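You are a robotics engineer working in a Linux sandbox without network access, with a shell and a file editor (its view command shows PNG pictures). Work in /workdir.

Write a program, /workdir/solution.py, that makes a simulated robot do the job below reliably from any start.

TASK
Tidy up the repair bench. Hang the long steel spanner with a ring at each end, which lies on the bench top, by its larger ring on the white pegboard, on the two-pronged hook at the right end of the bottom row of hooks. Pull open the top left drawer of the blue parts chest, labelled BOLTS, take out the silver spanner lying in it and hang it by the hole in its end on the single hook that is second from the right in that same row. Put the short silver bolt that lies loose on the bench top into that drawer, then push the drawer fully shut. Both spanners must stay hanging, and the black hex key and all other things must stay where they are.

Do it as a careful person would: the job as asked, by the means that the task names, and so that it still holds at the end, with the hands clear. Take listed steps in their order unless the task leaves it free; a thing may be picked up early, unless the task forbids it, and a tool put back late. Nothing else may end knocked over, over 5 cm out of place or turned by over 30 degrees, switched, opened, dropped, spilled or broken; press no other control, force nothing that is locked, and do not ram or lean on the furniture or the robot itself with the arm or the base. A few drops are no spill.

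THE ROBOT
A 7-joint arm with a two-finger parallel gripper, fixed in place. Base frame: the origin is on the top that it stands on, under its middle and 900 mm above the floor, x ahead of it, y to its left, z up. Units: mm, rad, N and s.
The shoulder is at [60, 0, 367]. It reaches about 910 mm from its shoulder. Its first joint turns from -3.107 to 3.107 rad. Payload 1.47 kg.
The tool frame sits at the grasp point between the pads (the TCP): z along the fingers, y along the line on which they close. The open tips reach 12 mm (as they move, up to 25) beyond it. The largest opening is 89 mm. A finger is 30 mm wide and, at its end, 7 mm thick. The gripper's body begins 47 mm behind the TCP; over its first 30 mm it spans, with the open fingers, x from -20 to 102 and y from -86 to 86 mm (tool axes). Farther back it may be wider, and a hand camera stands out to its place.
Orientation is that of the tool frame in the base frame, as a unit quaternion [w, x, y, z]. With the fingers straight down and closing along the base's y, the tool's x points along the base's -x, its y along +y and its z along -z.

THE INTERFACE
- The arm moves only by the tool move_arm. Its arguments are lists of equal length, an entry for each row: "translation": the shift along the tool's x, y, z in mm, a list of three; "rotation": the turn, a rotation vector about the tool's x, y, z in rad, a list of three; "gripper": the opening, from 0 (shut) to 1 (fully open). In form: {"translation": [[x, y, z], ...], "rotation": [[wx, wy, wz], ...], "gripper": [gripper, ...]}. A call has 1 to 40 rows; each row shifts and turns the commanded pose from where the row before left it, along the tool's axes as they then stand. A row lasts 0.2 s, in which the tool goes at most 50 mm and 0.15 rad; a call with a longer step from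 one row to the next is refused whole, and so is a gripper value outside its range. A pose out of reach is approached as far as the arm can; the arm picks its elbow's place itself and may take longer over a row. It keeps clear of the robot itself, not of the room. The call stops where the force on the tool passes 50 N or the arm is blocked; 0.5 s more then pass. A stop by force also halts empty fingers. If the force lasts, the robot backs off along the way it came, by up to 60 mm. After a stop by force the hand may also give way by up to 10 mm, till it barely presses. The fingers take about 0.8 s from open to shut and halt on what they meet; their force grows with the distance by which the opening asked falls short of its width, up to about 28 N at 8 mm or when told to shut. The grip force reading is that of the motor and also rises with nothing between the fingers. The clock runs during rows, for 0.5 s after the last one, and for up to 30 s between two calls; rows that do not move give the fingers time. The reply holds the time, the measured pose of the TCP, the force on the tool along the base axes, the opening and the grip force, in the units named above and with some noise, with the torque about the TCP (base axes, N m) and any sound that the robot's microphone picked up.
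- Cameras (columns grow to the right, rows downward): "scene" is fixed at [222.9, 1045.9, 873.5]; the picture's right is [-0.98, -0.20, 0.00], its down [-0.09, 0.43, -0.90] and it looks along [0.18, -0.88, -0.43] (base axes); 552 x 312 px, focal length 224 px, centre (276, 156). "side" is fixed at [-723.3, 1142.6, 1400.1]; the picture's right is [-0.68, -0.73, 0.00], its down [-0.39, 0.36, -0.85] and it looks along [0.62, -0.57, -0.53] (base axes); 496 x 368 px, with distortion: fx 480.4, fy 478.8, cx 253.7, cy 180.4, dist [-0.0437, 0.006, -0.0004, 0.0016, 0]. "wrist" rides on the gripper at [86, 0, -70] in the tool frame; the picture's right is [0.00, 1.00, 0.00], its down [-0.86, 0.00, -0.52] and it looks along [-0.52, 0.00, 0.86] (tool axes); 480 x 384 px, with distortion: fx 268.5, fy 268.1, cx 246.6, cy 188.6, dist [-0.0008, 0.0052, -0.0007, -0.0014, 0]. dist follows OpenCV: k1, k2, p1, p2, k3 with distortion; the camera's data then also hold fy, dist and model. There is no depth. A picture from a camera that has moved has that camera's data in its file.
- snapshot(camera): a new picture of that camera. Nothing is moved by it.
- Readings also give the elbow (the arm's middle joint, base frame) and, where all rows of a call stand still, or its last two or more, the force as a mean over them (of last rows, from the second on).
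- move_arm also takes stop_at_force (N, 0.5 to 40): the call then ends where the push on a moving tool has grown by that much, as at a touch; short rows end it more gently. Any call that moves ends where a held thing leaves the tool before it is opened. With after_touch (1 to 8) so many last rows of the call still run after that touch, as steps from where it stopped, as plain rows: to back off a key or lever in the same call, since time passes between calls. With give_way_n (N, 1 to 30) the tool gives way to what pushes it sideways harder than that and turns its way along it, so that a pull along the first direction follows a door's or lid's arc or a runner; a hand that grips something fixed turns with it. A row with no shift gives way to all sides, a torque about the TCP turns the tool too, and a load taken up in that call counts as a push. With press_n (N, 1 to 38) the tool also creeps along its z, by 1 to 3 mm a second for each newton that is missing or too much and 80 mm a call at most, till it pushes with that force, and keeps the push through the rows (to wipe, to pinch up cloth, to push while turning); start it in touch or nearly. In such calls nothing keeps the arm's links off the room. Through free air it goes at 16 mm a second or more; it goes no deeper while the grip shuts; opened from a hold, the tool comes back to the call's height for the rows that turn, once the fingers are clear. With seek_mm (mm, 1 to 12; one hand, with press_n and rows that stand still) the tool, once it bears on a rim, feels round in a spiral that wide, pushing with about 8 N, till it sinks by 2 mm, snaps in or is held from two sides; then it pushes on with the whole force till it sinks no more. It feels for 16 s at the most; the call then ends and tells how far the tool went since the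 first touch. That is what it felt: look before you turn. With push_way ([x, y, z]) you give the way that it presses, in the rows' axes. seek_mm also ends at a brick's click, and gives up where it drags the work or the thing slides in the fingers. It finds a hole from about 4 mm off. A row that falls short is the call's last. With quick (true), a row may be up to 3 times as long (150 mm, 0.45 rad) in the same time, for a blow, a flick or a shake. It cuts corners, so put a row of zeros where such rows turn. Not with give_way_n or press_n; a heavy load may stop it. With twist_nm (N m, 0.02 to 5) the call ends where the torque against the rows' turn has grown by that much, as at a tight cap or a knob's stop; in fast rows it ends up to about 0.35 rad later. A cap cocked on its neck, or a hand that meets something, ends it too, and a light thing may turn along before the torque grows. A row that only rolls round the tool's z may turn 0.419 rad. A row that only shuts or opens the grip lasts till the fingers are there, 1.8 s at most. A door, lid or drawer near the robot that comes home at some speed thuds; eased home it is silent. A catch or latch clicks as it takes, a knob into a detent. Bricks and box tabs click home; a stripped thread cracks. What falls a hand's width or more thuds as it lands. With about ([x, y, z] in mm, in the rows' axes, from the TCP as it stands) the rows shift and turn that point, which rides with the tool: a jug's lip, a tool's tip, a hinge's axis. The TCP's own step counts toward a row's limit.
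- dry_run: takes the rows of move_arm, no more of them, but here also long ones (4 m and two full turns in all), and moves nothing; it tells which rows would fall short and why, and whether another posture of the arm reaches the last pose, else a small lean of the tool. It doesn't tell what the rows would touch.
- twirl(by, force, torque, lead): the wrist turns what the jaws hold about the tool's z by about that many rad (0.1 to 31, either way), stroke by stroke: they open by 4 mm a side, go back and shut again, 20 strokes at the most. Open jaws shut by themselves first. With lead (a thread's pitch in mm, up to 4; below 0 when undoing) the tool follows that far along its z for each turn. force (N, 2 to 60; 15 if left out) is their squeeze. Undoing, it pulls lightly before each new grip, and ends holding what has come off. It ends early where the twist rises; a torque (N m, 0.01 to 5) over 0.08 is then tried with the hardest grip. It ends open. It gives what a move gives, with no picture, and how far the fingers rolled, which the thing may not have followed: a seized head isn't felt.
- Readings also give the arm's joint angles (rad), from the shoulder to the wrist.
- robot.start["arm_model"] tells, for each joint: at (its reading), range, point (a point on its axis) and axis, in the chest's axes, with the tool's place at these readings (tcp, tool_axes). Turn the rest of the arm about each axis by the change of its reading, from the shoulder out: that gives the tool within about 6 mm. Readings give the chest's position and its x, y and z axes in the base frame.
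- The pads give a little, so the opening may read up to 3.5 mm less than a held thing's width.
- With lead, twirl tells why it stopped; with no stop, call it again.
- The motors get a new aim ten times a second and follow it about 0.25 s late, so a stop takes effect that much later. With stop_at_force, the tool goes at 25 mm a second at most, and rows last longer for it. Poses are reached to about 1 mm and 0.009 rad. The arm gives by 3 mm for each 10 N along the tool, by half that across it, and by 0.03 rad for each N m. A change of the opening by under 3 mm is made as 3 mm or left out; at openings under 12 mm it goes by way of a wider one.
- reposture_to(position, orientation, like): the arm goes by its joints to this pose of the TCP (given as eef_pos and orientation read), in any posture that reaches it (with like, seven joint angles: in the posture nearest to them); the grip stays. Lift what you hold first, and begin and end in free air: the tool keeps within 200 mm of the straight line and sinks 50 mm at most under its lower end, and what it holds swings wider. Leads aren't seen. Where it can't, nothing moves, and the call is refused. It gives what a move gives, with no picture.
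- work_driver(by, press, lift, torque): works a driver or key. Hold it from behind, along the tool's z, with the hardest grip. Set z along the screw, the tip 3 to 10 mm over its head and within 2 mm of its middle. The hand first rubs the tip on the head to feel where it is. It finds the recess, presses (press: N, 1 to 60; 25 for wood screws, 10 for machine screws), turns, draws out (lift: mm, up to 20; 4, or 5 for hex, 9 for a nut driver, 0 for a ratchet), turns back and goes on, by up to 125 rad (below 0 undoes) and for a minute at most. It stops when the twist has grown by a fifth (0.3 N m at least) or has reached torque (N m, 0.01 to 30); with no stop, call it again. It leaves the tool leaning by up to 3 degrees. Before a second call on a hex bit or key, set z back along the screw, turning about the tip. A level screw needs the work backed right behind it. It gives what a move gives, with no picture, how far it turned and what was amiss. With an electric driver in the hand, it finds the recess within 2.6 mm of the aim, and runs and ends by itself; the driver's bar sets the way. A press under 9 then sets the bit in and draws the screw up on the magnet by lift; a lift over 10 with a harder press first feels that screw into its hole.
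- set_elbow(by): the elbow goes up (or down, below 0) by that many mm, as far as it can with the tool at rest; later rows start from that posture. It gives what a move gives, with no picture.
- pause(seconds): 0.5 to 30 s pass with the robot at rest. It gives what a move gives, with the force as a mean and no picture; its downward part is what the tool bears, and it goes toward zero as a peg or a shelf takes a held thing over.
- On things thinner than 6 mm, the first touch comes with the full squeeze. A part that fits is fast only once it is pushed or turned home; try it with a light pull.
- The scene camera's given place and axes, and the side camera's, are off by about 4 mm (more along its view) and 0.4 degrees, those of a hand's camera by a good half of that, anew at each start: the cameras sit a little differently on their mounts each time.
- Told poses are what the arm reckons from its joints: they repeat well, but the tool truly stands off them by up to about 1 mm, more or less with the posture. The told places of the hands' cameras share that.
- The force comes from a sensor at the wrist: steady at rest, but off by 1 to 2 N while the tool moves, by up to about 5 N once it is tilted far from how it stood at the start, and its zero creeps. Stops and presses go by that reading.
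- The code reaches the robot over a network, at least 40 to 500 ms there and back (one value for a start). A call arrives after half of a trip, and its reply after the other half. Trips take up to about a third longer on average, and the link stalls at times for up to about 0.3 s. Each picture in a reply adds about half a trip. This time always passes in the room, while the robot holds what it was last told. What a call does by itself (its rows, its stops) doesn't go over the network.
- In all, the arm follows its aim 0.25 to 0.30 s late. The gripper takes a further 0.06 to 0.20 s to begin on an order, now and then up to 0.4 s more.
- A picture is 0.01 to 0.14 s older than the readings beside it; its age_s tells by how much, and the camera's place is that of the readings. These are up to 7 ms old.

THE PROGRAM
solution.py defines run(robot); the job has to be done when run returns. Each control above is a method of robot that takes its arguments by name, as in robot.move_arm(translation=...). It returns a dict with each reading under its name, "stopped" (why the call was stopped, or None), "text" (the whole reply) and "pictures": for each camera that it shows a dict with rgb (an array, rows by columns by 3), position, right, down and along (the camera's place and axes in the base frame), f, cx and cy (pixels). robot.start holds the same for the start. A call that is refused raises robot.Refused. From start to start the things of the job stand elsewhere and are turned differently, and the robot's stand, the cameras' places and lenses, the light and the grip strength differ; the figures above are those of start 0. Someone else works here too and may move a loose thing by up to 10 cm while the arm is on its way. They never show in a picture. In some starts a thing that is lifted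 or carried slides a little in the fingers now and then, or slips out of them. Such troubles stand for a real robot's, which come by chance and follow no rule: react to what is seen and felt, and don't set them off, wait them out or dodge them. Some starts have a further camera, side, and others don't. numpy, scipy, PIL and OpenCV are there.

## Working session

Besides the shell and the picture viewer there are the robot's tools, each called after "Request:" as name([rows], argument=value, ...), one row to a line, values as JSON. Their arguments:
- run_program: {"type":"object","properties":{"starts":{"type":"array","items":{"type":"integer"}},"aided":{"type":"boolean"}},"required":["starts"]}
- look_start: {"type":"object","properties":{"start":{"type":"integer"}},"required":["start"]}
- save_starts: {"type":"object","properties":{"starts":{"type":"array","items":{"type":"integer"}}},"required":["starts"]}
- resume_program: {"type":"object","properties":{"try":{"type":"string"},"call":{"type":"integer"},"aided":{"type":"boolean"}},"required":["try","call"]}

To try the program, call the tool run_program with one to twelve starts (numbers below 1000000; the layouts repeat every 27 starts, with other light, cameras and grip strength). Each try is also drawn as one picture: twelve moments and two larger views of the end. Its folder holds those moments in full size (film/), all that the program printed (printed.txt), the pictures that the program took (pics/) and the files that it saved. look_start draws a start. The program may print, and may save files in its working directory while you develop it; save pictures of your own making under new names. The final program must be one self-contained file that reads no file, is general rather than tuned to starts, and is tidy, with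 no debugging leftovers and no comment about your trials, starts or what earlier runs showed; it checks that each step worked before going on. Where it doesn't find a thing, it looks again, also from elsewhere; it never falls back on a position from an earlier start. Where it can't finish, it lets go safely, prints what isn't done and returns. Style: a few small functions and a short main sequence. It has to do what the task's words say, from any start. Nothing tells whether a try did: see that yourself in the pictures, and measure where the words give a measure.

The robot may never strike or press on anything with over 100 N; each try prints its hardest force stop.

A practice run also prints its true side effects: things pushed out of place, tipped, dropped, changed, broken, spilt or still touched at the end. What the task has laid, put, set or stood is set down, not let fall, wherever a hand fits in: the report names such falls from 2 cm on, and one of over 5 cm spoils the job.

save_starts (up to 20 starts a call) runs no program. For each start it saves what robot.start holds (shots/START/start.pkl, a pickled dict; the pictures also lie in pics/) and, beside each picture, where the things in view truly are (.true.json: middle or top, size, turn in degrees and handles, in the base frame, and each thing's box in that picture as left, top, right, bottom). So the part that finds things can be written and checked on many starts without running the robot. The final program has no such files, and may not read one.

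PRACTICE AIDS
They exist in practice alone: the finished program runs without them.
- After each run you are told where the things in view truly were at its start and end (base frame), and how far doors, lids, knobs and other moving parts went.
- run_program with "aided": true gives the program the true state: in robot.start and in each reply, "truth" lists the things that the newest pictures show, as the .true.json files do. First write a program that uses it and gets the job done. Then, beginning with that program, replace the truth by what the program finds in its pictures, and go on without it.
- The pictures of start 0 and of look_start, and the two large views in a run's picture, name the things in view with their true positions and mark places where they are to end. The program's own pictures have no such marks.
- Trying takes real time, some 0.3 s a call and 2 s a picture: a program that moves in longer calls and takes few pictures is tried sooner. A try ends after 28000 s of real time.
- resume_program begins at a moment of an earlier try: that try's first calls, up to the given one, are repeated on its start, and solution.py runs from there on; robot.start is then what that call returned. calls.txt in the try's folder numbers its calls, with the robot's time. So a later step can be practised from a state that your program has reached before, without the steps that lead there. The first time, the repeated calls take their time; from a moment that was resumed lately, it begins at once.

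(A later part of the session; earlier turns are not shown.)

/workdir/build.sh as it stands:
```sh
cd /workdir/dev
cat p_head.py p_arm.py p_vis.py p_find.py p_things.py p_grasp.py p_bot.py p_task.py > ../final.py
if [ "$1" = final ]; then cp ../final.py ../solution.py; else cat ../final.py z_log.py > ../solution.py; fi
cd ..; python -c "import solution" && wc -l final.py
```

Request:
run_program(starts=[152,154], aided=true)

```text
start 152: the program ran to its end; ended at 465 s after 167 calls; force stops 0; side effects: none; picture: runs/040_start152/film.png
truly, at the start (base frame, mm): 19 mm ring spanner middle [268.0, -156.0, 3.0], turned -45.0 degrees; bottom right pegboard hook top [558.0, 37.0, 723.0], turned -45.0 degrees; bolts drawer middle [562.0, -53.0, 297.0], slid to 0.0 (shut 0.0, open 120.0); bottom third pegboard hook top [383.0, 222.0, 723.0], turned -45.0 degrees; axle bolt middle [294.0, -24.0, 9.0], turned -53.0 degrees; inner tube box middle [445.0, 162.0, 588.0], turned -45.0 degrees; brake pads box middle [360.0, 247.0, 558.0], turned -45.0 degrees; 15 mm ring spanner middle [437.0, 168.0, 848.0], turned -45.0 degrees; 13 mm ring spanner middle [563.0, 42.0, 854.0], turned -45.0 degrees; 10 mm ring spanner middle [222.0, 383.0, 662.0], turned -45.0 degrees
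truly, at the end (base frame, mm): 19 mm ring spanner middle [547.0, 41.0, 634.0], turned 137.0 degrees; bottom right pegboard hook top [558.0, 37.0, 723.0], turned -45.0 degrees; bolts drawer middle [562.0, -53.0, 297.0], slid to 0.0 (shut 0.0, open 120.0); spanner middle [369.0, 208.0, 642.0], turned -136.0 degrees; bottom third pegboard hook top [383.0, 222.0, 723.0], turned -45.0 degrees; axle bolt middle [541.0, -74.0, 289.0], turned 15.0 degrees; caps drawer middle [562.0, -53.0, 207.0], slid to 0.0 (shut 0.0, open 120.0); nuts drawer middle [700.0, -191.0, 297.0], slid to 0.0 (shut 0.0, open 120.0); links drawer middle [700.0, -191.0, 207.0], slid to 0.0 (shut 0.0, open 120.0); spokes drawer middle [562.0, -53.0, 117.0], slid to 0.0 (shut 0.0, open 120.0); pads drawer middle [700.0, -191.0, 117.0], slid to 0.0 (shut 0.0, open 120.0); stem spacer middle [541.0, -74.0, 16.0], turned 63.0 degrees; spacers drawer middle [562.0, -53.0, 28.0], slid to 0.0 (shut 0.0, open 120.0); stem spacer middle [506.0, -39.0, 16.0], turned 30.0 degrees; stem spacer middle [576.0, -110.0, 16.0], turned 60.0 degrees; inner tube box middle [445.0, 162.0, 588.0], turned -45.0 degrees
truly, parts that move: bolts drawer slides from 0 (shut) to 120 (open) mm: 0 at the start, 0 to 120 on the way, 0 at the end; caps drawer slides from 0 (shut) to 120 (open) mm: 0 at the start, 0 to 0 on the way, 0 at the end; spokes drawer slides from 0 (shut) to 120 (open) mm: 0 at the start, 0 to 0 on the way, 0 at the end; nuts drawer slides from 0 (shut) to 120 (open) mm: 0 at the start, 0 to 0 on the way, 0 at the end; spacers drawer slides from 0 (shut) to 120 (open) mm: 0 at the start, 0 to 0 on the way, 0 at the end; links drawer slides from 0 (shut) to 120 (open) mm: 0 at the start, 0 to 0 on the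 way, 0 at the end; pads drawer slides from 0 (shut) to 120 (open) mm: 0 at the start, 0 to 0 on the way, 0 at the end; bearings drawer slides from 0 (shut) to 120 (open) mm: 0 at the start, 0 to 0 on the way, 0 at the end
The bench is tidy.

start 154: the program ran to its end; ended at 529 s after 203 calls; force stops 0; side effects: none; picture: runs/040_start154/film.png
truly, at the start (base frame, mm): 19 mm ring spanner middle [268.0, -156.0, 3.0], turned -45.0 degrees; bottom right pegboard hook top [558.0, 37.0, 723.0], turned -45.0 degrees; bolts drawer middle [562.0, -53.0, 297.0], slid to 0.0 (shut 0.0, open 120.0); bottom third pegboard hook top [383.0, 222.0, 723.0], turned -45.0 degrees; axle bolt middle [343.0, -4.0, 9.0], turned 65.0 degrees; inner tube box middle [445.0, 162.0, 588.0], turned -45.0 degrees; brake pads box middle [360.0, 247.0, 558.0], turned -45.0 degrees; 15 mm ring spanner middle [437.0, 168.0, 848.0], turned -45.0 degrees; 13 mm ring spanner middle [563.0, 42.0, 854.0], turned -45.0 degrees; 10 mm ring spanner middle [222.0, 383.0, 662.0], turned -45.0 degrees
truly, at the end (base frame, mm): 19 mm ring spanner middle [549.0, 44.0, 634.0], turned 136.0 degrees; bottom right pegboard hook top [558.0, 37.0, 723.0], turned -45.0 degrees; bolts drawer middle [562.0, -53.0, 297.0], slid to 0.0 (shut 0.0, open 120.0); spanner middle [370.0, 205.0, 642.0], turned -100.0 degrees; bottom third pegboard hook top [383.0, 222.0, 723.0], turned -45.0 degrees; axle bolt middle [542.0, -76.0, 289.0], turned 47.0 degrees; caps drawer middle [562.0, -53.0, 207.0], slid to 0.0 (shut 0.0, open 120.0); nuts drawer middle [700.0, -191.0, 297.0], slid to 0.0 (shut 0.0, open 120.0); links drawer middle [700.0, -191.0, 207.0], slid to 0.0 (shut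 0.0, open 120.0); spokes drawer middle [562.0, -53.0, 117.0], slid to 0.0 (shut 0.0, open 120.0); pads drawer middle [700.0, -191.0, 117.0], slid to 0.0 (shut 0.0, open 120.0); stem spacer middle [541.0, -74.0, 16.0], turned 63.0 degrees; spacers drawer middle [562.0, -53.0, 28.0], slid to 0.0 (shut 0.0, open 120.0); stem spacer middle [506.0, -39.0, 16.0], turned 30.0 degrees; stem spacer middle [576.0, -110.0, 16.0], turned 60.0 degrees; inner tube box middle [445.0, 162.0, 588.0], turned -45.0 degrees
truly, parts that move: bolts drawer slides from 0 (shut) to 120 (open) mm: 0 at the start, 0 to 120 on the way, 0 at the end; caps drawer slides from 0 (shut) to 120 (open) mm: 0 at the start, 0 to 0 on the way, 0 at the end; spokes drawer slides from 0 (shut) to 120 (open) mm: 0 at the start, 0 to 0 on the way, 0 at the end; nuts drawer slides from 0 (shut) to 120 (open) mm: 0 at the start, 0 to 0 on the way, 0 at the end; spacers drawer slides from 0 (shut) to 120 (open) mm: 0 at the start, 0 to 0 on the way, 0 at the end; links drawer slides from 0 (shut) to 120 (open) mm: 0 at the start, 0 to 0 on the way, 0 at the end; pads drawer slides from 0 (shut) to 120 (open) mm: 0 at the start, 0 to 0 on the way, 0 at the end; bearings drawer slides from 0 (shut) to 120 (open) mm: 0 at the start, 0 to 0 on the way, 0 at the end
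Trouble: the ring spanner does not show where it was
Trouble: the bolt slipped out of the fingers
The bench is tidy.
```

```bash
cd /workdir; ls runs | tail -4; cat runs/040_start152/printed.txt | head -40; echo ----; cat runs/040_start154/printed.txt | head -60; ls runs/040_start152 runs/040_start154
```

```text
039_start155
039_start156
040_start152
040_start154
The bench is tidy.
----
Trouble: the ring spanner does not show where it was
Trouble: the bolt slipped out of the fingers
The bench is tidy.
runs/040_start152:
calls.txt
dbg.txt
film
film.png
log.pkl
pics
printed.txt
solution.py

runs/040_start154:
calls.txt
dbg.txt
film
film.png
log.pkl
pics
printed.txt
solution.py
```

View /workdir/runs/040_start152/film.png

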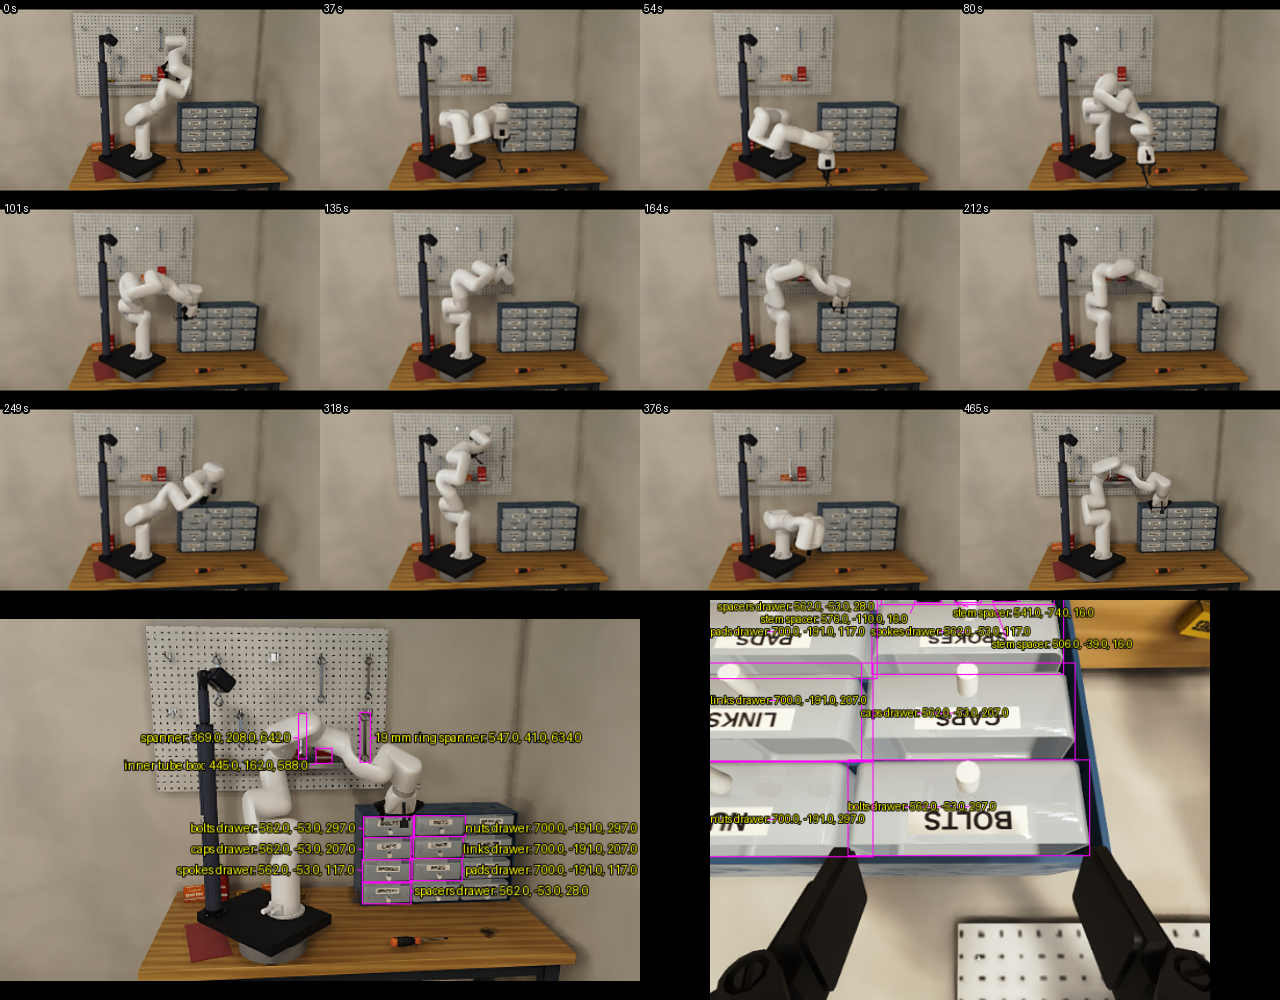

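```bash
cd /workdir; sh build.sh final; mkdir -p dev/bak041; cp dev/p_*.py final.py dev/bak041/; cmp final.py solution.py && echo same; tail -30 solution.py
```

```text
1426 final.py
same
def persist(bot, step):
    """Try a step again for up to 20 minutes, now and then with a new grip; tell whether it worked."""
    deadline = bot.time + 20 * 60
    for attempt in range(1, 19):
        try:
            step()
            return True
        except (Failed, bot.robot.Refused) as trouble:
            print(f"Trouble: {trouble}")
        late = bot.time > deadline
        recover(bot, afresh=late or attempt % 3 == 0)
        if late:
            break
    return False


def run(robot):
    bot = Bot(robot)
    steps = {"find the bench": lambda: find_bench(bot),
             "hang the ring spanner": lambda: hang(bot, RING_SPANNER, DOUBLE_HOOK, OVER_BENCH + OVER_CHEST),
             "open the drawer": lambda: slide_drawer(bot, TRAVEL),
             "hang the silver spanner": lambda: hang(bot, SILVER_SPANNER, SINGLE_HOOK,
                                                     OVER_DRAWER + OVER_CHEST + OVER_BENCH),
             "put the bolt into the drawer": lambda: stow_bolt(bot),
             "shut the drawer": lambda: slide_drawer(bot, 0)}
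    for number, step in enumerate(steps.values()):
        if not persist(bot, step):
            print("Not done: " + "; ".join(list(steps)[number:]))
            return
    print("The bench is tidy.")
```

Request:
run_program(starts=[157,158,159,160,161,162,163,164,165,166])

```text
start 157: the program ran to its end; ended at 918 s after 312 calls; force stops 0; side effects: loose bolt tipped; picture: runs/041_start157/film.png
truly, at the start (base frame, mm): 19 mm ring spanner middle [79.0, -300.0, 3.0], turned -90.0 degrees; bottom right pegboard hook top [421.0, -368.0, 723.0], turned -90.0 degrees; bolts drawer middle [360.0, -435.0, 297.0], slid to 0.0 (shut 0.0, open 120.0); bottom third pegboard hook top [428.0, -114.0, 723.0], turned -90.0 degrees; axle bolt middle [-2.0, -204.0, 9.0], turned -44.0 degrees; brake pads box middle [429.0, -80.0, 558.0], turned -90.0 degrees; patches box middle [429.0, 200.0, 541.0], turned -90.0 degrees; inner tube box middle [429.0, -200.0, 588.0], turned -90.0 degrees; 17 mm ring spanner middle [421.0, 190.0, 842.0], turned -90.0 degrees; 15 mm ring spanner middle [428.0, -191.0, 848.0], turned -90.0 degrees
truly, at the end (base frame, mm): 19 mm ring spanner middle [419.0, -359.0, 634.0], turned 89.0 degrees; bottom right pegboard hook top [421.0, -368.0, 723.0], turned -90.0 degrees; bolts drawer middle [360.0, -435.0, 297.0], slid to -0.0 (shut 0.0, open 120.0); spanner middle [406.0, -114.0, 642.0], turned 178.0 degrees; bottom third pegboard hook top [428.0, -114.0, 723.0], turned -90.0 degrees; axle bolt middle [342.0, -435.0, 288.0], turned 173.0 degrees; caps drawer middle [360.0, -435.0, 207.0], slid to 0.0 (shut 0.0, open 120.0); nuts drawer middle [360.0, -630.0, 297.0], slid to 0.0 (shut 0.0, open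 120.0); links drawer middle [360.0, -630.0, 207.0], slid to 0.0 (shut 0.0, open 120.0); spokes drawer middle [360.0, -435.0, 117.0], slid to 0.0 (shut 0.0, open 120.0); pads drawer middle [360.0, -630.0, 117.0], slid to 0.0 (shut 0.0, open 120.0); stem spacer middle [330.0, -435.0, 16.0], turned 18.0 degrees; spacers drawer middle [360.0, -435.0, 28.0], slid to 0.0 (shut 0.0, open 120.0); stem spacer middle [330.0, -385.0, 16.0], turned -15.0 degrees; stem spacer middle [330.0, -485.0, 16.0], turned 15.0 degrees; inner tube box middle [429.0, -200.0, 588.0], turned -90.0 degrees
truly, parts that move: bolts drawer slides from 0 (shut) to 120 (open) mm: 0 at the start, 0 to 120 on the way, -0 at the end; caps drawer slides from 0 (shut) to 120 (open) mm: 0 at the start, 0 to 0 on the way, 0 at the end; spokes drawer slides from 0 (shut) to 120 (open) mm: 0 at the start, 0 to 0 on the way, 0 at the end; nuts drawer slides from 0 (shut) to 120 (open) mm: 0 at the start, 0 to 0 on the way, 0 at the end; spacers drawer slides from 0 (shut) to 120 (open) mm: 0 at the start, 0 to 0 on the way, 0 at the end; links drawer slides from 0 (shut) to 120 (open) mm: 0 at the start, 0 to 0 on the way, 0 at the end; pads drawer slides from 0 (shut) to 120 (open) mm: 0 at the start, 0 to 0 on the way, 0 at the end; bearings drawer slides from 0 (shut) to 120 (open) mm: 0 at the start, 0 to 0 on the way, 0 at the end
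Trouble: the ring spanner slipped out of the fingers
Trouble: the ring spanner slipped out of the fingers
Trouble: the ring spanner slipped out of the fingers
Trouble: the silver spanner slipped out of the fingers
Trouble: the silver spanner slipped out of the fingers
Trouble: the bolt slipped out of the fingers
The bench is tidy.

start 158: the program ran to its end; ended at 545 s after 217 calls; force stops 0; side effects: none; picture: runs/041_start158/film.png
truly, at the start (base frame, mm): 19 mm ring spanner middle [339.0, 298.0, 3.0], turned -135.0 degrees; bottom right pegboard hook top [532.0, 8.0, 723.0], turned -135.0 degrees; bolts drawer middle [442.0, 4.0, 297.0], slid to 0.0 (shut 0.0, open 120.0); spanner middle [424.0, 21.0, 284.0], turned -135.0 degrees; bottom third pegboard hook top [717.0, 182.0, 723.0], turned -135.0 degrees; axle bolt middle [455.0, 444.0, 9.0], turned 26.0 degrees; inner tube box middle [657.0, 121.0, 588.0], turned -135.0 degrees; 13 mm ring spanner middle [537.0, 3.0, 854.0], turned -135.0 degrees; nuts drawer middle [304.0, -134.0, 297.0], slid to 0.0 (shut 0.0, open 120.0); caps drawer middle [442.0, 4.0, 207.0], slid to 0.0 (shut 0.0, open 120.0); 15 mm ring spanner middle [663.0, 129.0, 848.0], turned -135.0 degrees; brake pads box middle [742.0, 206.0, 558.0], turned -135.0 degrees; links drawer middle [304.0, -134.0, 207.0], slid to 0.0 (shut 0.0, open 120.0)
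truly, at the end (base frame, mm): 19 mm ring spanner middle [524.0, 2.0, 634.0], turned 47.0 degrees; bottom right pegboard hook top [532.0, 8.0, 723.0], turned -135.0 degrees; bolts drawer middle [442.0, 4.0, 297.0], slid to 0.0 (shut 0.0, open 120.0); spanner middle [703.0, 195.0, 641.0], turned 150.0 degrees; bottom third pegboard hook top [717.0, 182.0, 723.0], turned -135.0 degrees; axle bolt middle [438.0, 9.0, 289.0], turned 105.0 degrees; caps drawer middle [442.0, 4.0, 207.0], slid to 0.0 (shut 0.0, open 120.0); nuts drawer middle [304.0, -134.0, 297.0], slid to 0.0 (shut 0.0, open 120.0); links drawer middle [304.0, -134.0, 207.0], slid to 0.0 (shut 0.0, open 120.0); spokes drawer middle [442.0, 4.0, 117.0], slid to 0.0 (shut 0.0, open 120.0); pads drawer middle [304.0, -134.0, 117.0], slid to 0.0 (shut 0.0, open 120.0); stem spacer middle [421.0, 25.0, 16.0], turned -27.0 degrees; spacers drawer middle [442.0, 4.0, 28.0], slid to 0.0 (shut 0.0, open 120.0); stem spacer middle [456.0, 60.0, 16.0], turned -60.0 degrees; stem spacer middle [385.0, -11.0, 16.0], turned -30.0 degrees; inner tube box middle [659.0, 120.0, 588.0], turned -137.0 degrees
truly, parts that move: bolts drawer slides from 0 (shut) to 120 (open) mm: 0 at the start, 0 to 120 on the way, 0 at the end; nuts drawer slides from 0 (shut) to 120 (open) mm: 0 at the start, 0 to 0 on the way, 0 at the end; caps drawer slides from 0 (shut) to 120 (open) mm: 0 at the start, 0 to 0 on the way, 0 at the end; links drawer slides from 0 (shut) to 120 (open) mm: 0 at the start, 0 to 0 on the way, 0 at the end; spokes drawer slides from 0 (shut) to 120 (open) mm: 0 at the start, 0 to 0 on the way, 0 at the end; spacers drawer slides from 0 (shut) to 120 (open) mm: 0 at the start, 0 to 0 on the way, 0 at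 the end; pads drawer slides from 0 (shut) to 120 (open) mm: 0 at the start, 0 to 0 on the way, 0 at the end; bearings drawer slides from 0 (shut) to 120 (open) mm: 0 at the start, 0 to 0 on the way, 0 at the end
Trouble: the ring spanner slipped out of the fingers
Trouble: the silver spanner slipped out of the fingers
The bench is tidy.

start 159: the program ran to its end; ended at 426 s after 165 calls; force stops 0; side effects: none; picture: runs/041_start159/film.png
truly, at the start (base frame, mm): 19 mm ring spanner middle [268.0, -156.0, 3.0], turned -45.0 degrees; bottom right pegboard hook top [558.0, 37.0, 723.0], turned -45.0 degrees; bolts drawer middle [562.0, -53.0, 297.0], slid to 0.0 (shut 0.0, open 120.0); bottom third pegboard hook top [383.0, 222.0, 723.0], turned -45.0 degrees; axle bolt middle [290.0, -22.0, 9.0], turned 80.0 degrees; inner tube box middle [445.0, 162.0, 588.0], turned -45.0 degrees; brake pads box middle [360.0, 247.0, 558.0], turned -45.0 degrees; 15 mm ring spanner middle [437.0, 168.0, 848.0], turned -45.0 degrees; 13 mm ring spanner middle [563.0, 42.0, 854.0], turned -45.0 degrees; 10 mm ring spanner middle [222.0, 383.0, 662.0], turned -45.0 degrees
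truly, at the end (base frame, mm): 19 mm ring spanner middle [547.0, 43.0, 633.0], turned 136.0 degrees; bottom right pegboard hook top [558.0, 37.0, 723.0], turned -45.0 degrees; bolts drawer middle [562.0, -53.0, 297.0], slid to 0.0 (shut 0.0, open 120.0); spanner middle [369.0, 206.0, 642.0], turned -123.0 degrees; bottom third pegboard hook top [383.0, 222.0, 723.0], turned -45.0 degrees; axle bolt middle [540.0, -74.0, 289.0], turned 75.0 degrees; caps drawer middle [562.0, -53.0, 207.0], slid to 0.0 (shut 0.0, open 120.0); nuts drawer middle [700.0, -191.0, 297.0], slid to 0.0 (shut 0.0, open 120.0); links drawer middle [700.0, -191.0, 207.0], slid to 0.0 (shut 0.0, open 120.0); spokes drawer middle [562.0, -53.0, 117.0], slid to 0.0 (shut 0.0, open 120.0); pads drawer middle [700.0, -191.0, 117.0], slid to 0.0 (shut 0.0, open 120.0); stem spacer middle [541.0, -74.0, 16.0], turned 63.0 degrees; spacers drawer middle [562.0, -53.0, 28.0], slid to 0.0 (shut 0.0, open 120.0); stem spacer middle [506.0, -39.0, 16.0], turned 30.0 degrees; stem spacer middle [576.0, -110.0, 16.0], turned 60.0 degrees; inner tube box middle [445.0, 162.0, 588.0], turned -45.0 degrees
truly, parts that move: bolts drawer slides from 0 (shut) to 120 (open) mm: 0 at the start, 0 to 120 on the way, 0 at the end; caps drawer slides from 0 (shut) to 120 (open) mm: 0 at the start, 0 to 0 on the way, 0 at the end; spokes drawer slides from 0 (shut) to 120 (open) mm: 0 at the start, 0 to 0 on the way, 0 at the end; spacers drawer slides from 0 (shut) to 120 (open) mm: 0 at the start, 0 to 0 on the way, 0 at the end; links drawer slides from 0 (shut) to 120 (open) mm: 0 at the start, 0 to 0 on the way, 0 at the end; nuts drawer slides from 0 (shut) to 120 (open) mm: 0 at the start, 0 to 0 on the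 way, 0 at the end; pads drawer slides from 0 (shut) to 120 (open) mm: 0 at the start, 0 to 0 on the way, 0 at the end; bearings drawer slides from 0 (shut) to 120 (open) mm: 0 at the start, 0 to 0 on the way, 0 at the end
The bench is tidy.

start 160: the program ran to its end; ended at 474 s after 169 calls; force stops 0; side effects: none; picture: runs/041_start160/film.png
truly, at the start (base frame, mm): 19 mm ring spanner middle [450.0, -29.0, 3.0], turned 180.0 degrees; bottom right pegboard hook top [382.0, -371.0, 723.0], turned -180.0 degrees; bolts drawer middle [315.0, -310.0, 297.0], slid to 0.0 (shut 0.0, open 120.0); spanner middle [314.0, -285.0, 284.0], turned -180.0 degrees; bottom third pegboard hook top [636.0, -378.0, 723.0], turned -180.0 degrees; axle bolt middle [673.0, -40.0, 9.0], turned -68.0 degrees; bolts drawer top [315.0, -290.0, 278.0], turned -180.0 degrees
truly, at the end (base frame, mm): 19 mm ring spanner middle [371.0, -368.0, 634.0], turned 0.0 degrees; bottom right pegboard hook top [382.0, -371.0, 723.0], turned -180.0 degrees; bolts drawer middle [315.0, -310.0, 297.0], slid to 0.0 (shut 0.0, open 120.0); spanner middle [635.0, -359.0, 641.0], turned 100.0 degrees; bottom third pegboard hook top [636.0, -378.0, 723.0], turned -180.0 degrees; axle bolt middle [316.0, -280.0, 289.0], turned -61.0 degrees; caps drawer middle [315.0, -310.0, 207.0], slid to 0.0 (shut 0.0, open 120.0); nuts drawer middle [120.0, -310.0, 297.0], slid to 0.0 (shut 0.0, open 120.0); links drawer middle [120.0, -310.0, 207.0], slid to 0.0 (shut 0.0, open 120.0); spokes drawer middle [315.0, -310.0, 117.0], slid to 0.0 (shut 0.0, open 120.0); pads drawer middle [120.0, -310.0, 117.0], slid to 0.0 (shut 0.0, open 120.0); stem spacer middle [315.0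, -280.0, 16.0], turned -72.0 degrees; spacers drawer middle [315.0, -310.0, 28.0], slid to 0.0 (shut 0.0, open 120.0); stem spacer middle [365.0, -280.0, 16.0], turned -105.0 degrees; stem spacer middle [265.0, -280.0, 16.0], turned -75.0 degrees; inner tube box middle [550.0, -379.0, 588.0], turned -180.0 degrees
truly, parts that move: bolts drawer slides from 0 (shut) to 120 (open) mm: 0 at the start, 0 to 120 on the way, 0 at the end; caps drawer slides from 0 (shut) to 120 (open) mm: 0 at the start, 0 to 0 on the way, 0 at the end; spokes drawer slides from 0 (shut) to 120 (open) mm: 0 at the start, 0 to 0 on the way, 0 at the end; spacers drawer slides from 0 (shut) to 120 (open) mm: 0 at the start, 0 to 0 on the way, 0 at the end; pads drawer slides from 0 (shut) to 120 (open) mm: 0 at the start, 0 to 0 on the way, 0 at the end; links drawer slides from 0 (shut) to 120 (open) mm: 0 at the start, 0 to 0 on the way, 0 at the end; bearings drawer slides from 0 (shut) to 120 (open) mm: 0 at the start, 0 to 0 on the way, 0 at the end; nuts drawer slides from 0 (shut) to 120 (open) mm: 0 at the start, 0 to 0 on the way, 0 at the end
The bench is tidy.

start 161: the program ran to its end; ended at 520 s after 188 calls; force stops 0; side effects: none; picture: runs/041_start161/film.png
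truly, at the start (base frame, mm): 19 mm ring spanner middle [268.0, -156.0, 3.0], turned -45.0 degrees; bottom right pegboard hook top [558.0, 37.0, 723.0], turned -45.0 degrees; bolts drawer middle [562.0, -53.0, 297.0], slid to 0.0 (shut 0.0, open 120.0); bottom third pegboard hook top [383.0, 222.0, 723.0], turned -45.0 degrees; axle bolt middle [242.0, -79.0, 9.0], turned -166.0 degrees; inner tube box middle [445.0, 162.0, 588.0], turned -45.0 degrees; brake pads box middle [360.0, 247.0, 558.0], turned -45.0 degrees; 13 mm ring spanner middle [563.0, 42.0, 854.0], turned -45.0 degrees; 15 mm ring spanner middle [437.0, 168.0, 848.0], turned -45.0 degrees; caps drawer middle [562.0, -53.0, 207.0], slid to 0.0 (shut 0.0, open 120.0); nuts drawer middle [700.0, -191.0, 297.0], slid to 0.0 (shut 0.0, open 120.0)
truly, at the end (base frame, mm): 19 mm ring spanner middle [549.0, 44.0, 634.0], turned 136.0 degrees; bottom right pegboard hook top [558.0, 37.0, 723.0], turned -45.0 degrees; bolts drawer middle [562.0, -53.0, 297.0], slid to 0.0 (shut 0.0, open 120.0); spanner middle [369.0, 206.0, 642.0], turned -128.0 degrees; bottom third pegboard hook top [383.0, 222.0, 723.0], turned -45.0 degrees; axle bolt middle [548.0, -67.0, 289.0], turned -165.0 degrees; caps drawer middle [562.0, -53.0, 207.0], slid to 0.0 (shut 0.0, open 120.0); nuts drawer middle [700.0, -191.0, 297.0], slid to 0.0 (shut 0.0, open 120.0); links drawer middle [700.0, -191.0, 207.0], slid to 0.0 (shut 0.0, open 120.0); spokes drawer middle [562.0, -53.0, 117.0], slid to 0.0 (shut 0.0, open 120.0); pads drawer middle [700.0, -191.0, 117.0], slid to 0.0 (shut 0.0, open 120.0); stem spacer middle [541.0, -74.0, 16.0], turned 63.0 degrees; spacers drawer middle [562.0, -53.0, 28.0], slid to 0.0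 (shut 0.0, open 120.0); stem spacer middle [506.0, -39.0, 16.0], turned 30.0 degrees; stem spacer middle [576.0, -110.0, 16.0], turned 60.0 degrees; inner tube box middle [445.0, 162.0, 588.0], turned -45.0 degrees
truly, parts that move: bolts drawer slides from 0 (shut) to 120 (open) mm: 0 at the start, 0 to 120 on the way, 0 at the end; caps drawer slides from 0 (shut) to 120 (open) mm: 0 at the start, 0 to 0 on the way, 0 at the end; nuts drawer slides from 0 (shut) to 120 (open) mm: 0 at the start, 0 to 0 on the way, 0 at the end; spokes drawer slides from 0 (shut) to 120 (open) mm: 0 at the start, 0 to 0 on the way, 0 at the end; spacers drawer slides from 0 (shut) to 120 (open) mm: 0 at the start, 0 to 0 on the way, 0 at the end; links drawer slides from 0 (shut) to 120 (open) mm: 0 at the start, 0 to 0 on the way, 0 at the end; pads drawer slides from 0 (shut) to 120 (open) mm: 0 at the start, 0 to 0 on the way, 0 at the end; bearings drawer slides from 0 (shut) to 120 (open) mm: 0 at the start, 0 to 0 on the way, 0 at the end
Trouble: the ring spanner slipped out of the fingers
Trouble: the silver spanner slipped out of the fingers
The bench is tidy.

start 162: the program ran to its end; ended at 1248 s after 423 calls; force stops 0; side effects: none; picture: runs/041_start162/film.png
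truly, at the start (base frame, mm): 19 mm ring spanner middle [339.0, 298.0, 3.0], turned -135.0 degrees; bottom right pegboard hook top [532.0, 8.0, 723.0], turned -135.0 degrees; bolts drawer middle [442.0, 4.0, 297.0], slid to 0.0 (shut 0.0, open 120.0); bottom third pegboard hook top [717.0, 182.0, 723.0], turned -135.0 degrees; axle bolt middle [369.0, 429.0, 9.0], turned 95.0 degrees; inner tube box middle [657.0, 121.0, 588.0], turned -135.0 degrees; 13 mm ring spanner middle [537.0, 3.0, 854.0], turned -135.0 degrees; nuts drawer middle [304.0, -134.0, 297.0], slid to 0.0 (shut 0.0, open 120.0); caps drawer middle [442.0, 4.0, 207.0], slid to 0.0 (shut 0.0, open 120.0); 15 mm ring spanner middle [663.0, 129.0, 848.0], turned -135.0 degrees; brake pads box middle [742.0, 206.0, 558.0], turned -135.0 degrees; links drawer middle [304.0, -134.0, 207.0], slid to 0.0 (shut 0.0, open 120.0)
truly, at the end (base frame, mm): 19 mm ring spanner middle [613.0, 118.0, 3.0], turned 54.0 degrees; bottom right pegboard hook top [532.0, 8.0, 723.0], turned -135.0 degrees; bolts drawer middle [442.0, 4.0, 297.0], slid to 0.0 (shut 0.0, open 120.0); bottom third pegboard hook top [717.0, 182.0, 723.0], turned -135.0 degrees; axle bolt middle [369.0, 429.0, 9.0], turned 95.0 degrees; nuts drawer middle [304.0, -134.0, 297.0], slid to 0.0 (shut 0.0, open 120.0); inner tube box middle [657.0, 121.0, 588.0], turned -135.0 degrees; 13 mm ring spanner middle [537.0, 3.0, 854.0], turned -135.0 degrees; caps drawer middle [442.0, 4.0, 207.0], slid to 0.0 (shut 0.0, open 120.0); links drawer middle [304.0, -134.0, 207.0], slid to 0.0 (shut 0.0, open 120.0); washers drawer middle [166.0, -272.0, 297.0], slid to 0.0 (shut 0.0, open 120.0)
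truly, parts that move: bolts drawer slides from 0 (shut) to 120 (open) mm: 0 at the start, 0 to 0 on the way, 0 at the end; nuts drawer slides from 0 (shut) to 120 (open) mm: 0 at the start, 0 to 0 on the way, 0 at the end; caps drawer slides from 0 (shut) to 120 (open) mm: 0 at the start, 0 to 0 on the way, 0 at the end; links drawer slides from 0 (shut) to 120 (open) mm: 0 at the start, 0 to 0 on the way, 0 at the end; spokes drawer slides from 0 (shut) to 120 (open) mm: 0 at the start, 0 to 0 on the way, 0 at the end; spacers drawer slides from 0 (shut) to 120 (open) mm: 0 at the start, 0 to 0 on the way, 0 at the end; pads drawer slides from 0 (shut) to 120 (open) mm: 0 at the start, 0 to 0 on the way, 0 at the end; bearings drawer slides from 0 (shut) to 120 (open) mm: 0 at the start, 0 to 0 on the way, 0 at the end
Trouble: the ring spanner slipped out of the fingers
Trouble: the ring spanner does not show where it was
Trouble: the ring spanner does not lie as it seemed to
Trouble: the ring spanner slipped out of the fingers
Trouble: the ring spanner was not found
Trouble: the ring spanner was not found
Trouble: the ring spanner was not found
Trouble: the ring spanner was not found
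Trouble: the ring spanner was not found
Trouble: the ring spanner was not found
Trouble: the ring spanner was not found
Trouble: the ring spanner was not found
Trouble: the ring spanner was not found
Trouble: the ring spanner was not found
Trouble: the ring spanner was not found
Trouble: the ring spanner was not found
Trouble: the ring spanner was not found
Trouble: the ring spanner was not found
Trouble: the ring spanner was not found
Trouble: the ring spanner was not found
Not done: hang the ring spanner; open the drawer; hang the silver spanner; put the bolt into the drawer; shut the drawer

start 163: the program ran to its end; ended at 900 s after 349 calls; force stops 0; side effects: none; picture: runs/041_start163/film.png
truly, at the start (base frame, mm): 19 mm ring spanner middle [300.0, 79.0, 3.0], turned 0.0 degrees; bottom right pegboard hook top [368.0, 421.0, 723.0], turned 0.0 degrees; bolts drawer middle [435.0, 360.0, 297.0], slid to 0.0 (shut 0.0, open 120.0); spanner middle [436.0, 335.0, 284.0], turned 0.0 degrees; bottom third pegboard hook top [114.0, 428.0, 723.0], turned 0.0 degrees; axle bolt middle [257.0, 264.0, 9.0], turned -26.0 degrees; inner tube box middle [200.0, 429.0, 588.0], turned 0.0 degrees
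truly, at the end (base frame, mm): 19 mm ring spanner middle [357.0, 419.0, 634.0], turned -179.0 degrees; bottom right pegboard hook top [368.0, 421.0, 723.0], turned 0.0 degrees; bolts drawer middle [435.0, 360.0, 297.0], slid to -0.0 (shut 0.0, open 120.0); spanner middle [115.0, 406.0, 642.0], turned -76.0 degrees; bottom third pegboard hook top [114.0, 428.0, 723.0], turned 0.0 degrees; axle bolt middle [435.0, 352.0, 289.0], turned 90.0 degrees; caps drawer middle [435.0, 360.0, 207.0], slid to 0.0 (shut 0.0, open 120.0); nuts drawer middle [630.0, 360.0, 297.0], slid to 0.0 (shut 0.0, open 120.0); links drawer middle [630.0, 360.0, 207.0], slid to 0.0 (shut 0.0, open 120.0); spokes drawer middle [435.0, 360.0, 117.0], slid to 0.0 (shut 0.0, open 120.0); pads drawer middle [630.0, 360.0, 117.0], slid to 0.0 (shut 0.0, open 120.0); stem spacer middle [435.0, 330.0, 16.0], turned 108.0 degrees; spacers drawer middle [435.0, 360.0, 28.0], slid to 0.0 (shut 0.0, open 120.0); stem spacer middle [485.0, 330.0, 16.0], turned 105.0 degrees; stem spacer middle [385.0, 330.0, 16.0], turned 75.0 degrees; inner tube box middle [200.0, 429.0, 588.0], turned 0.0 degrees
truly, parts that move: bolts drawer slides from 0 (shut) to 120 (open) mm: 0 at the start, 0 to 120 on the way, -0 at the end; caps drawer slides from 0 (shut) to 120 (open) mm: 0 at the start, 0 to 0 on the way, 0 at the end; spokes drawer slides from 0 (shut) to 120 (open) mm: 0 at the start, 0 to 0 on the way, 0 at the end; spacers drawer slides from 0 (shut) to 120 (open) mm: 0 at the start, 0 to 0 on the way, 0 at the end; pads drawer slides from 0 (shut) to 120 (open) mm: 0 at the start, 0 to 0 on the way, 0 at the end; links drawer slides from 0 (shut) to 120 (open) mm: 0 at the start, 0 to 0 on the way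, 0 at the end; bearings drawer slides from 0 (shut) to 120 (open) mm: 0 at the start, 0 to 0 on the way, 0 at the end; nuts drawer slides from 0 (shut) to 120 (open) mm: 0 at the start, 0 to 0 on the way, 0 at the end
Trouble: a finger landed on something beside the silver spanner
Trouble: the bolt slipped out of the fingers
Trouble: the bolt slipped out of the fingers
Trouble: the arm found no way
Trouble: the bolt slipped out of the fingers
Trouble: a finger landed on something beside the bolt
Trouble: the arm found no way
Trouble: a finger landed on something beside the bolt
Trouble: the drawer had to be shut to get at the bolt
The bench is tidy.

start 164: the program ran to its end; ended at 438 s after 166 calls; force stops 0; side effects: none; picture: runs/041_start164/film.png
truly, at the start (base frame, mm): 19 mm ring spanner middle [339.0, -368.0, 3.0], turned -45.0 degrees; bottom right pegboard hook top [629.0, -175.0, 723.0], turned -45.0 degrees; bolts drawer middle [633.0, -265.0, 297.0], slid to 0.0 (shut 0.0, open 120.0); bottom third pegboard hook top [454.0, 10.0, 723.0], turned -45.0 degrees; axle bolt middle [260.0, -364.0, 9.0], turned -11.0 degrees; brake pads box middle [431.0, 35.0, 558.0], turned -45.0 degrees; inner tube box middle [515.0, -50.0, 588.0], turned -45.0 degrees; 10 mm ring spanner middle [292.0, 171.0, 662.0], turned -45.0 degrees; patches box middle [233.0, 233.0, 541.0], turned -45.0 degrees; 15 mm ring spanner middle [508.0, -44.0, 848.0], turned -45.0 degrees; 17 mm ring spanner middle [234.0, 220.0, 842.0], turned -45.0 degrees; 13 mm ring spanner middle [634.0, -170.0, 854.0], turned -45.0 degrees
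truly, at the end (base frame, mm): 19 mm ring spanner middle [620.0, -168.0, 634.0], turned 137.0 degrees; bottom right pegboard hook top [629.0, -175.0, 723.0], turned -45.0 degrees; bolts drawer middle [633.0, -265.0, 297.0], slid to 0.0 (shut 0.0, open 120.0); spanner middle [440.0, -5.0, 642.0], turned -132.0 degrees; bottom third pegboard hook top [454.0, 10.0, 723.0], turned -45.0 degrees; axle bolt middle [619.0, -278.0, 289.0], turned 15.0 degrees; caps drawer middle [633.0, -265.0, 207.0], slid to 0.0 (shut 0.0, open 120.0); nuts drawer middle [771.0, -403.0, 297.0], slid to 0.0 (shut 0.0, open 120.0); links drawer middle [771.0, -403.0, 207.0], slid to 0.0 (shut 0.0, open 120.0); spokes drawer middle [633.0, -265.0, 117.0], slid to 0.0 (shut 0.0, open 120.0); pads drawer middle [771.0, -403.0, 117.0], slid to 0.0 (shut 0.0, open 120.0); stem spacer middle [612.0, -286.0, 16.0], turned 63.0 degrees; spacers drawer middle [633.0, -265.0, 28.0], slid to 0.0 (shut 0.0, open 120.0); stem spacer middle [576.0, -251.0, 16.0], turned 30.0 degrees; inner tube box middle [515.0, -50.0, 588.0], turned -45.0 degrees; stem spacer middle [647.0, -322.0, 16.0], turned 60.0 degrees
truly, parts that move: bolts drawer slides from 0 (shut) to 120 (open) mm: 0 at the start, 0 to 120 on the way, 0 at the end; caps drawer slides from 0 (shut) to 120 (open) mm: 0 at the start, 0 to 0 on the way, 0 at the end; spokes drawer slides from 0 (shut) to 120 (open) mm: 0 at the start, 0 to 0 on the way, 0 at the end; nuts drawer slides from 0 (shut) to 120 (open) mm: 0 at the start, 0 to 0 on the way, 0 at the end; spacers drawer slides from 0 (shut) to 120 (open) mm: 0 at the start, 0 to 0 on the way, 0 at the end; links drawer slides from 0 (shut) to 120 (open) mm: 0 at the start, 0 to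 0 on the way, 0 at the end; pads drawer slides from 0 (shut) to 120 (open) mm: 0 at the start, 0 to 0 on the way, 0 at the end; bearings drawer slides from 0 (shut) to 120 (open) mm: 0 at the start, 0 to 0 on the way, 0 at the end
Trouble: the ring spanner does not show where it was
The bench is tidy.

start 165: the program ran to its end; ended at 432 s after 172 calls; force stops 0; side effects: none; picture: runs/041_start165/film.png
truly, at the start (base frame, mm): 19 mm ring spanner middle [450.0, -29.0, 3.0], turned 180.0 degrees; bottom right pegboard hook top [382.0, -371.0, 723.0], turned -180.0 degrees; bolts drawer middle [315.0, -310.0, 297.0], slid to 0.0 (shut 0.0, open 120.0); spanner middle [314.0, -285.0, 284.0], turned -180.0 degrees; bottom third pegboard hook top [636.0, -378.0, 723.0], turned -180.0 degrees; axle bolt middle [579.0, -10.0, 9.0], turned 108.0 degrees; bolts drawer top [315.0, -290.0, 278.0], turned -180.0 degrees
truly, at the end (base frame, mm): 19 mm ring spanner middle [371.0, -371.0, 634.0], turned -1.0 degrees; bottom right pegboard hook top [382.0, -371.0, 723.0], turned -180.0 degrees; bolts drawer middle [315.0, -310.0, 297.0], slid to 0.0 (shut 0.0, open 120.0); spanner middle [636.0, -357.0, 642.0], turned 88.0 degrees; bottom third pegboard hook top [636.0, -378.0, 723.0], turned -180.0 degrees; axle bolt middle [314.0, -291.0, 289.0], turned 90.0 degrees; caps drawer middle [315.0, -310.0, 207.0], slid to 0.0 (shut 0.0, open 120.0); nuts drawer middle [120.0, -310.0, 297.0], slid to 0.0 (shut 0.0, open 120.0); links drawer middle [120.0, -310.0, 207.0], slid to 0.0 (shut 0.0, open 120.0); spokes drawer middle [315.0, -310.0, 117.0], slid to 0.0 (shut 0.0, open 120.0); pads drawer middle [120.0, -310.0, 117.0],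 slid to 0.0 (shut 0.0, open 120.0); stem spacer middle [315.0, -280.0, 16.0], turned -72.0 degrees; spacers drawer middle [315.0, -310.0, 28.0], slid to 0.0 (shut 0.0, open 120.0); stem spacer middle [265.0, -280.0, 16.0], turned -75.0 degrees; stem spacer middle [365.0, -280.0, 16.0], turned -105.0 degrees; inner tube box middle [550.0, -379.0, 588.0], turned -180.0 degrees
truly, parts that move: bolts drawer slides from 0 (shut) to 120 (open) mm: 0 at the start, 0 to 120 on the way, 0 at the end; caps drawer slides from 0 (shut) to 120 (open) mm: 0 at the start, 0 to 0 on the way, 0 at the end; spokes drawer slides from 0 (shut) to 120 (open) mm: 0 at the start, 0 to 0 on the way, 0 at the end; spacers drawer slides from 0 (shut) to 120 (open) mm: 0 at the start, 0 to 0 on the way, 0 at the end; pads drawer slides from 0 (shut) to 120 (open) mm: 0 at the start, 0 to 0 on the way, 0 at the end; links drawer slides from 0 (shut) to 120 (open) mm: 0 at the start, 0 to 0 on the way, 0 at the end; bearings drawer slides from 0 (shut) to 120 (open) mm: 0 at the start, 0 to 0 on the way, 0 at the end; nuts drawer slides from 0 (shut) to 120 (open) mm: 0 at the start, 0 to 0 on the way, 0 at the end
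The bench is tidy.

start 166: the program ran to its end; ended at 477 s after 166 calls; force stops 0; side effects: none; picture: runs/041_start166/film.png
truly, at the start (base frame, mm): 19 mm ring spanner middle [268.0, -156.0, 3.0], turned -45.0 degrees; bottom right pegboard hook top [558.0, 37.0, 723.0], turned -45.0 degrees; bolts drawer middle [562.0, -53.0, 297.0], slid to 0.0 (shut 0.0, open 120.0); bottom third pegboard hook top [383.0, 222.0, 723.0], turned -45.0 degrees; axle bolt middle [149.0, -173.0, 9.0], turned 177.0 degrees; inner tube box middle [445.0, 162.0, 588.0], turned -45.0 degrees; brake pads box middle [360.0, 247.0, 558.0], turned -45.0 degrees; 13 mm ring spanner middle [563.0, 42.0, 854.0], turned -45.0 degrees; 15 mm ring spanner middle [437.0, 168.0, 848.0], turned -45.0 degrees; caps drawer middle [562.0, -53.0, 207.0], slid to 0.0 (shut 0.0, open 120.0); nuts drawer middle [700.0, -191.0, 297.0], slid to 0.0 (shut 0.0, open 120.0)
truly, at the end (base frame, mm): 19 mm ring spanner middle [549.0, 44.0, 633.0], turned 132.0 degrees; bottom right pegboard hook top [558.0, 37.0, 723.0], turned -45.0 degrees; bolts drawer middle [562.0, -53.0, 297.0], slid to 0.0 (shut 0.0, open 120.0); spanner middle [369.0, 207.0, 642.0], turned -130.0 degrees; bottom third pegboard hook top [383.0, 222.0, 723.0], turned -45.0 degrees; axle bolt middle [539.0, -76.0, 289.0], turned 136.0 degrees; caps drawer middle [562.0, -53.0, 207.0], slid to 0.0 (shut 0.0, open 120.0); nuts drawer middle [700.0, -191.0, 297.0], slid to 0.0 (shut 0.0, open 120.0); links drawer middle [700.0, -191.0, 207.0], slid to 0.0 (shut 0.0, open 120.0); spokes drawer middle [562.0, -53.0, 117.0], slid to 0.0 (shut 0.0, open 120.0); pads drawer middle [700.0, -191.0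, 117.0], slid to 0.0 (shut 0.0, open 120.0); stem spacer middle [541.0, -74.0, 16.0], turned 63.0 degrees; spacers drawer middle [562.0, -53.0, 28.0], slid to 0.0 (shut 0.0, open 120.0); stem spacer middle [576.0, -110.0, 16.0], turned 60.0 degrees; stem spacer middle [506.0, -39.0, 16.0], turned 30.0 degrees; inner tube box middle [445.0, 162.0, 588.0], turned -45.0 degrees
truly, parts that move: bolts drawer slides from 0 (shut) to 120 (open) mm: 0 at the start, 0 to 120 on the way, 0 at the end; caps drawer slides from 0 (shut) to 120 (open) mm: 0 at the start, 0 to 0 on the way, 0 at the end; nuts drawer slides from 0 (shut) to 120 (open) mm: 0 at the start, 0 to 0 on the way, 0 at the end; spokes drawer slides from 0 (shut) to 120 (open) mm: 0 at the start, 0 to 0 on the way, 0 at the end; spacers drawer slides from 0 (shut) to 120 (open) mm: 0 at the start, 0 to 0 on the way, 0 at the end; links drawer slides from 0 (shut) to 120 (open) mm: 0 at the start, 0 to 0 on the way, 0 at the end; pads drawer slides from 0 (shut) to 120 (open) mm: 0 at the start, 0 to 0 on the way, 0 at the end; bearings drawer slides from 0 (shut) to 120 (open) mm: 0 at the start, 0 to 0 on the way, 0 at the end
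Trouble: the fingers missed the bolt
The bench is tidy.
```

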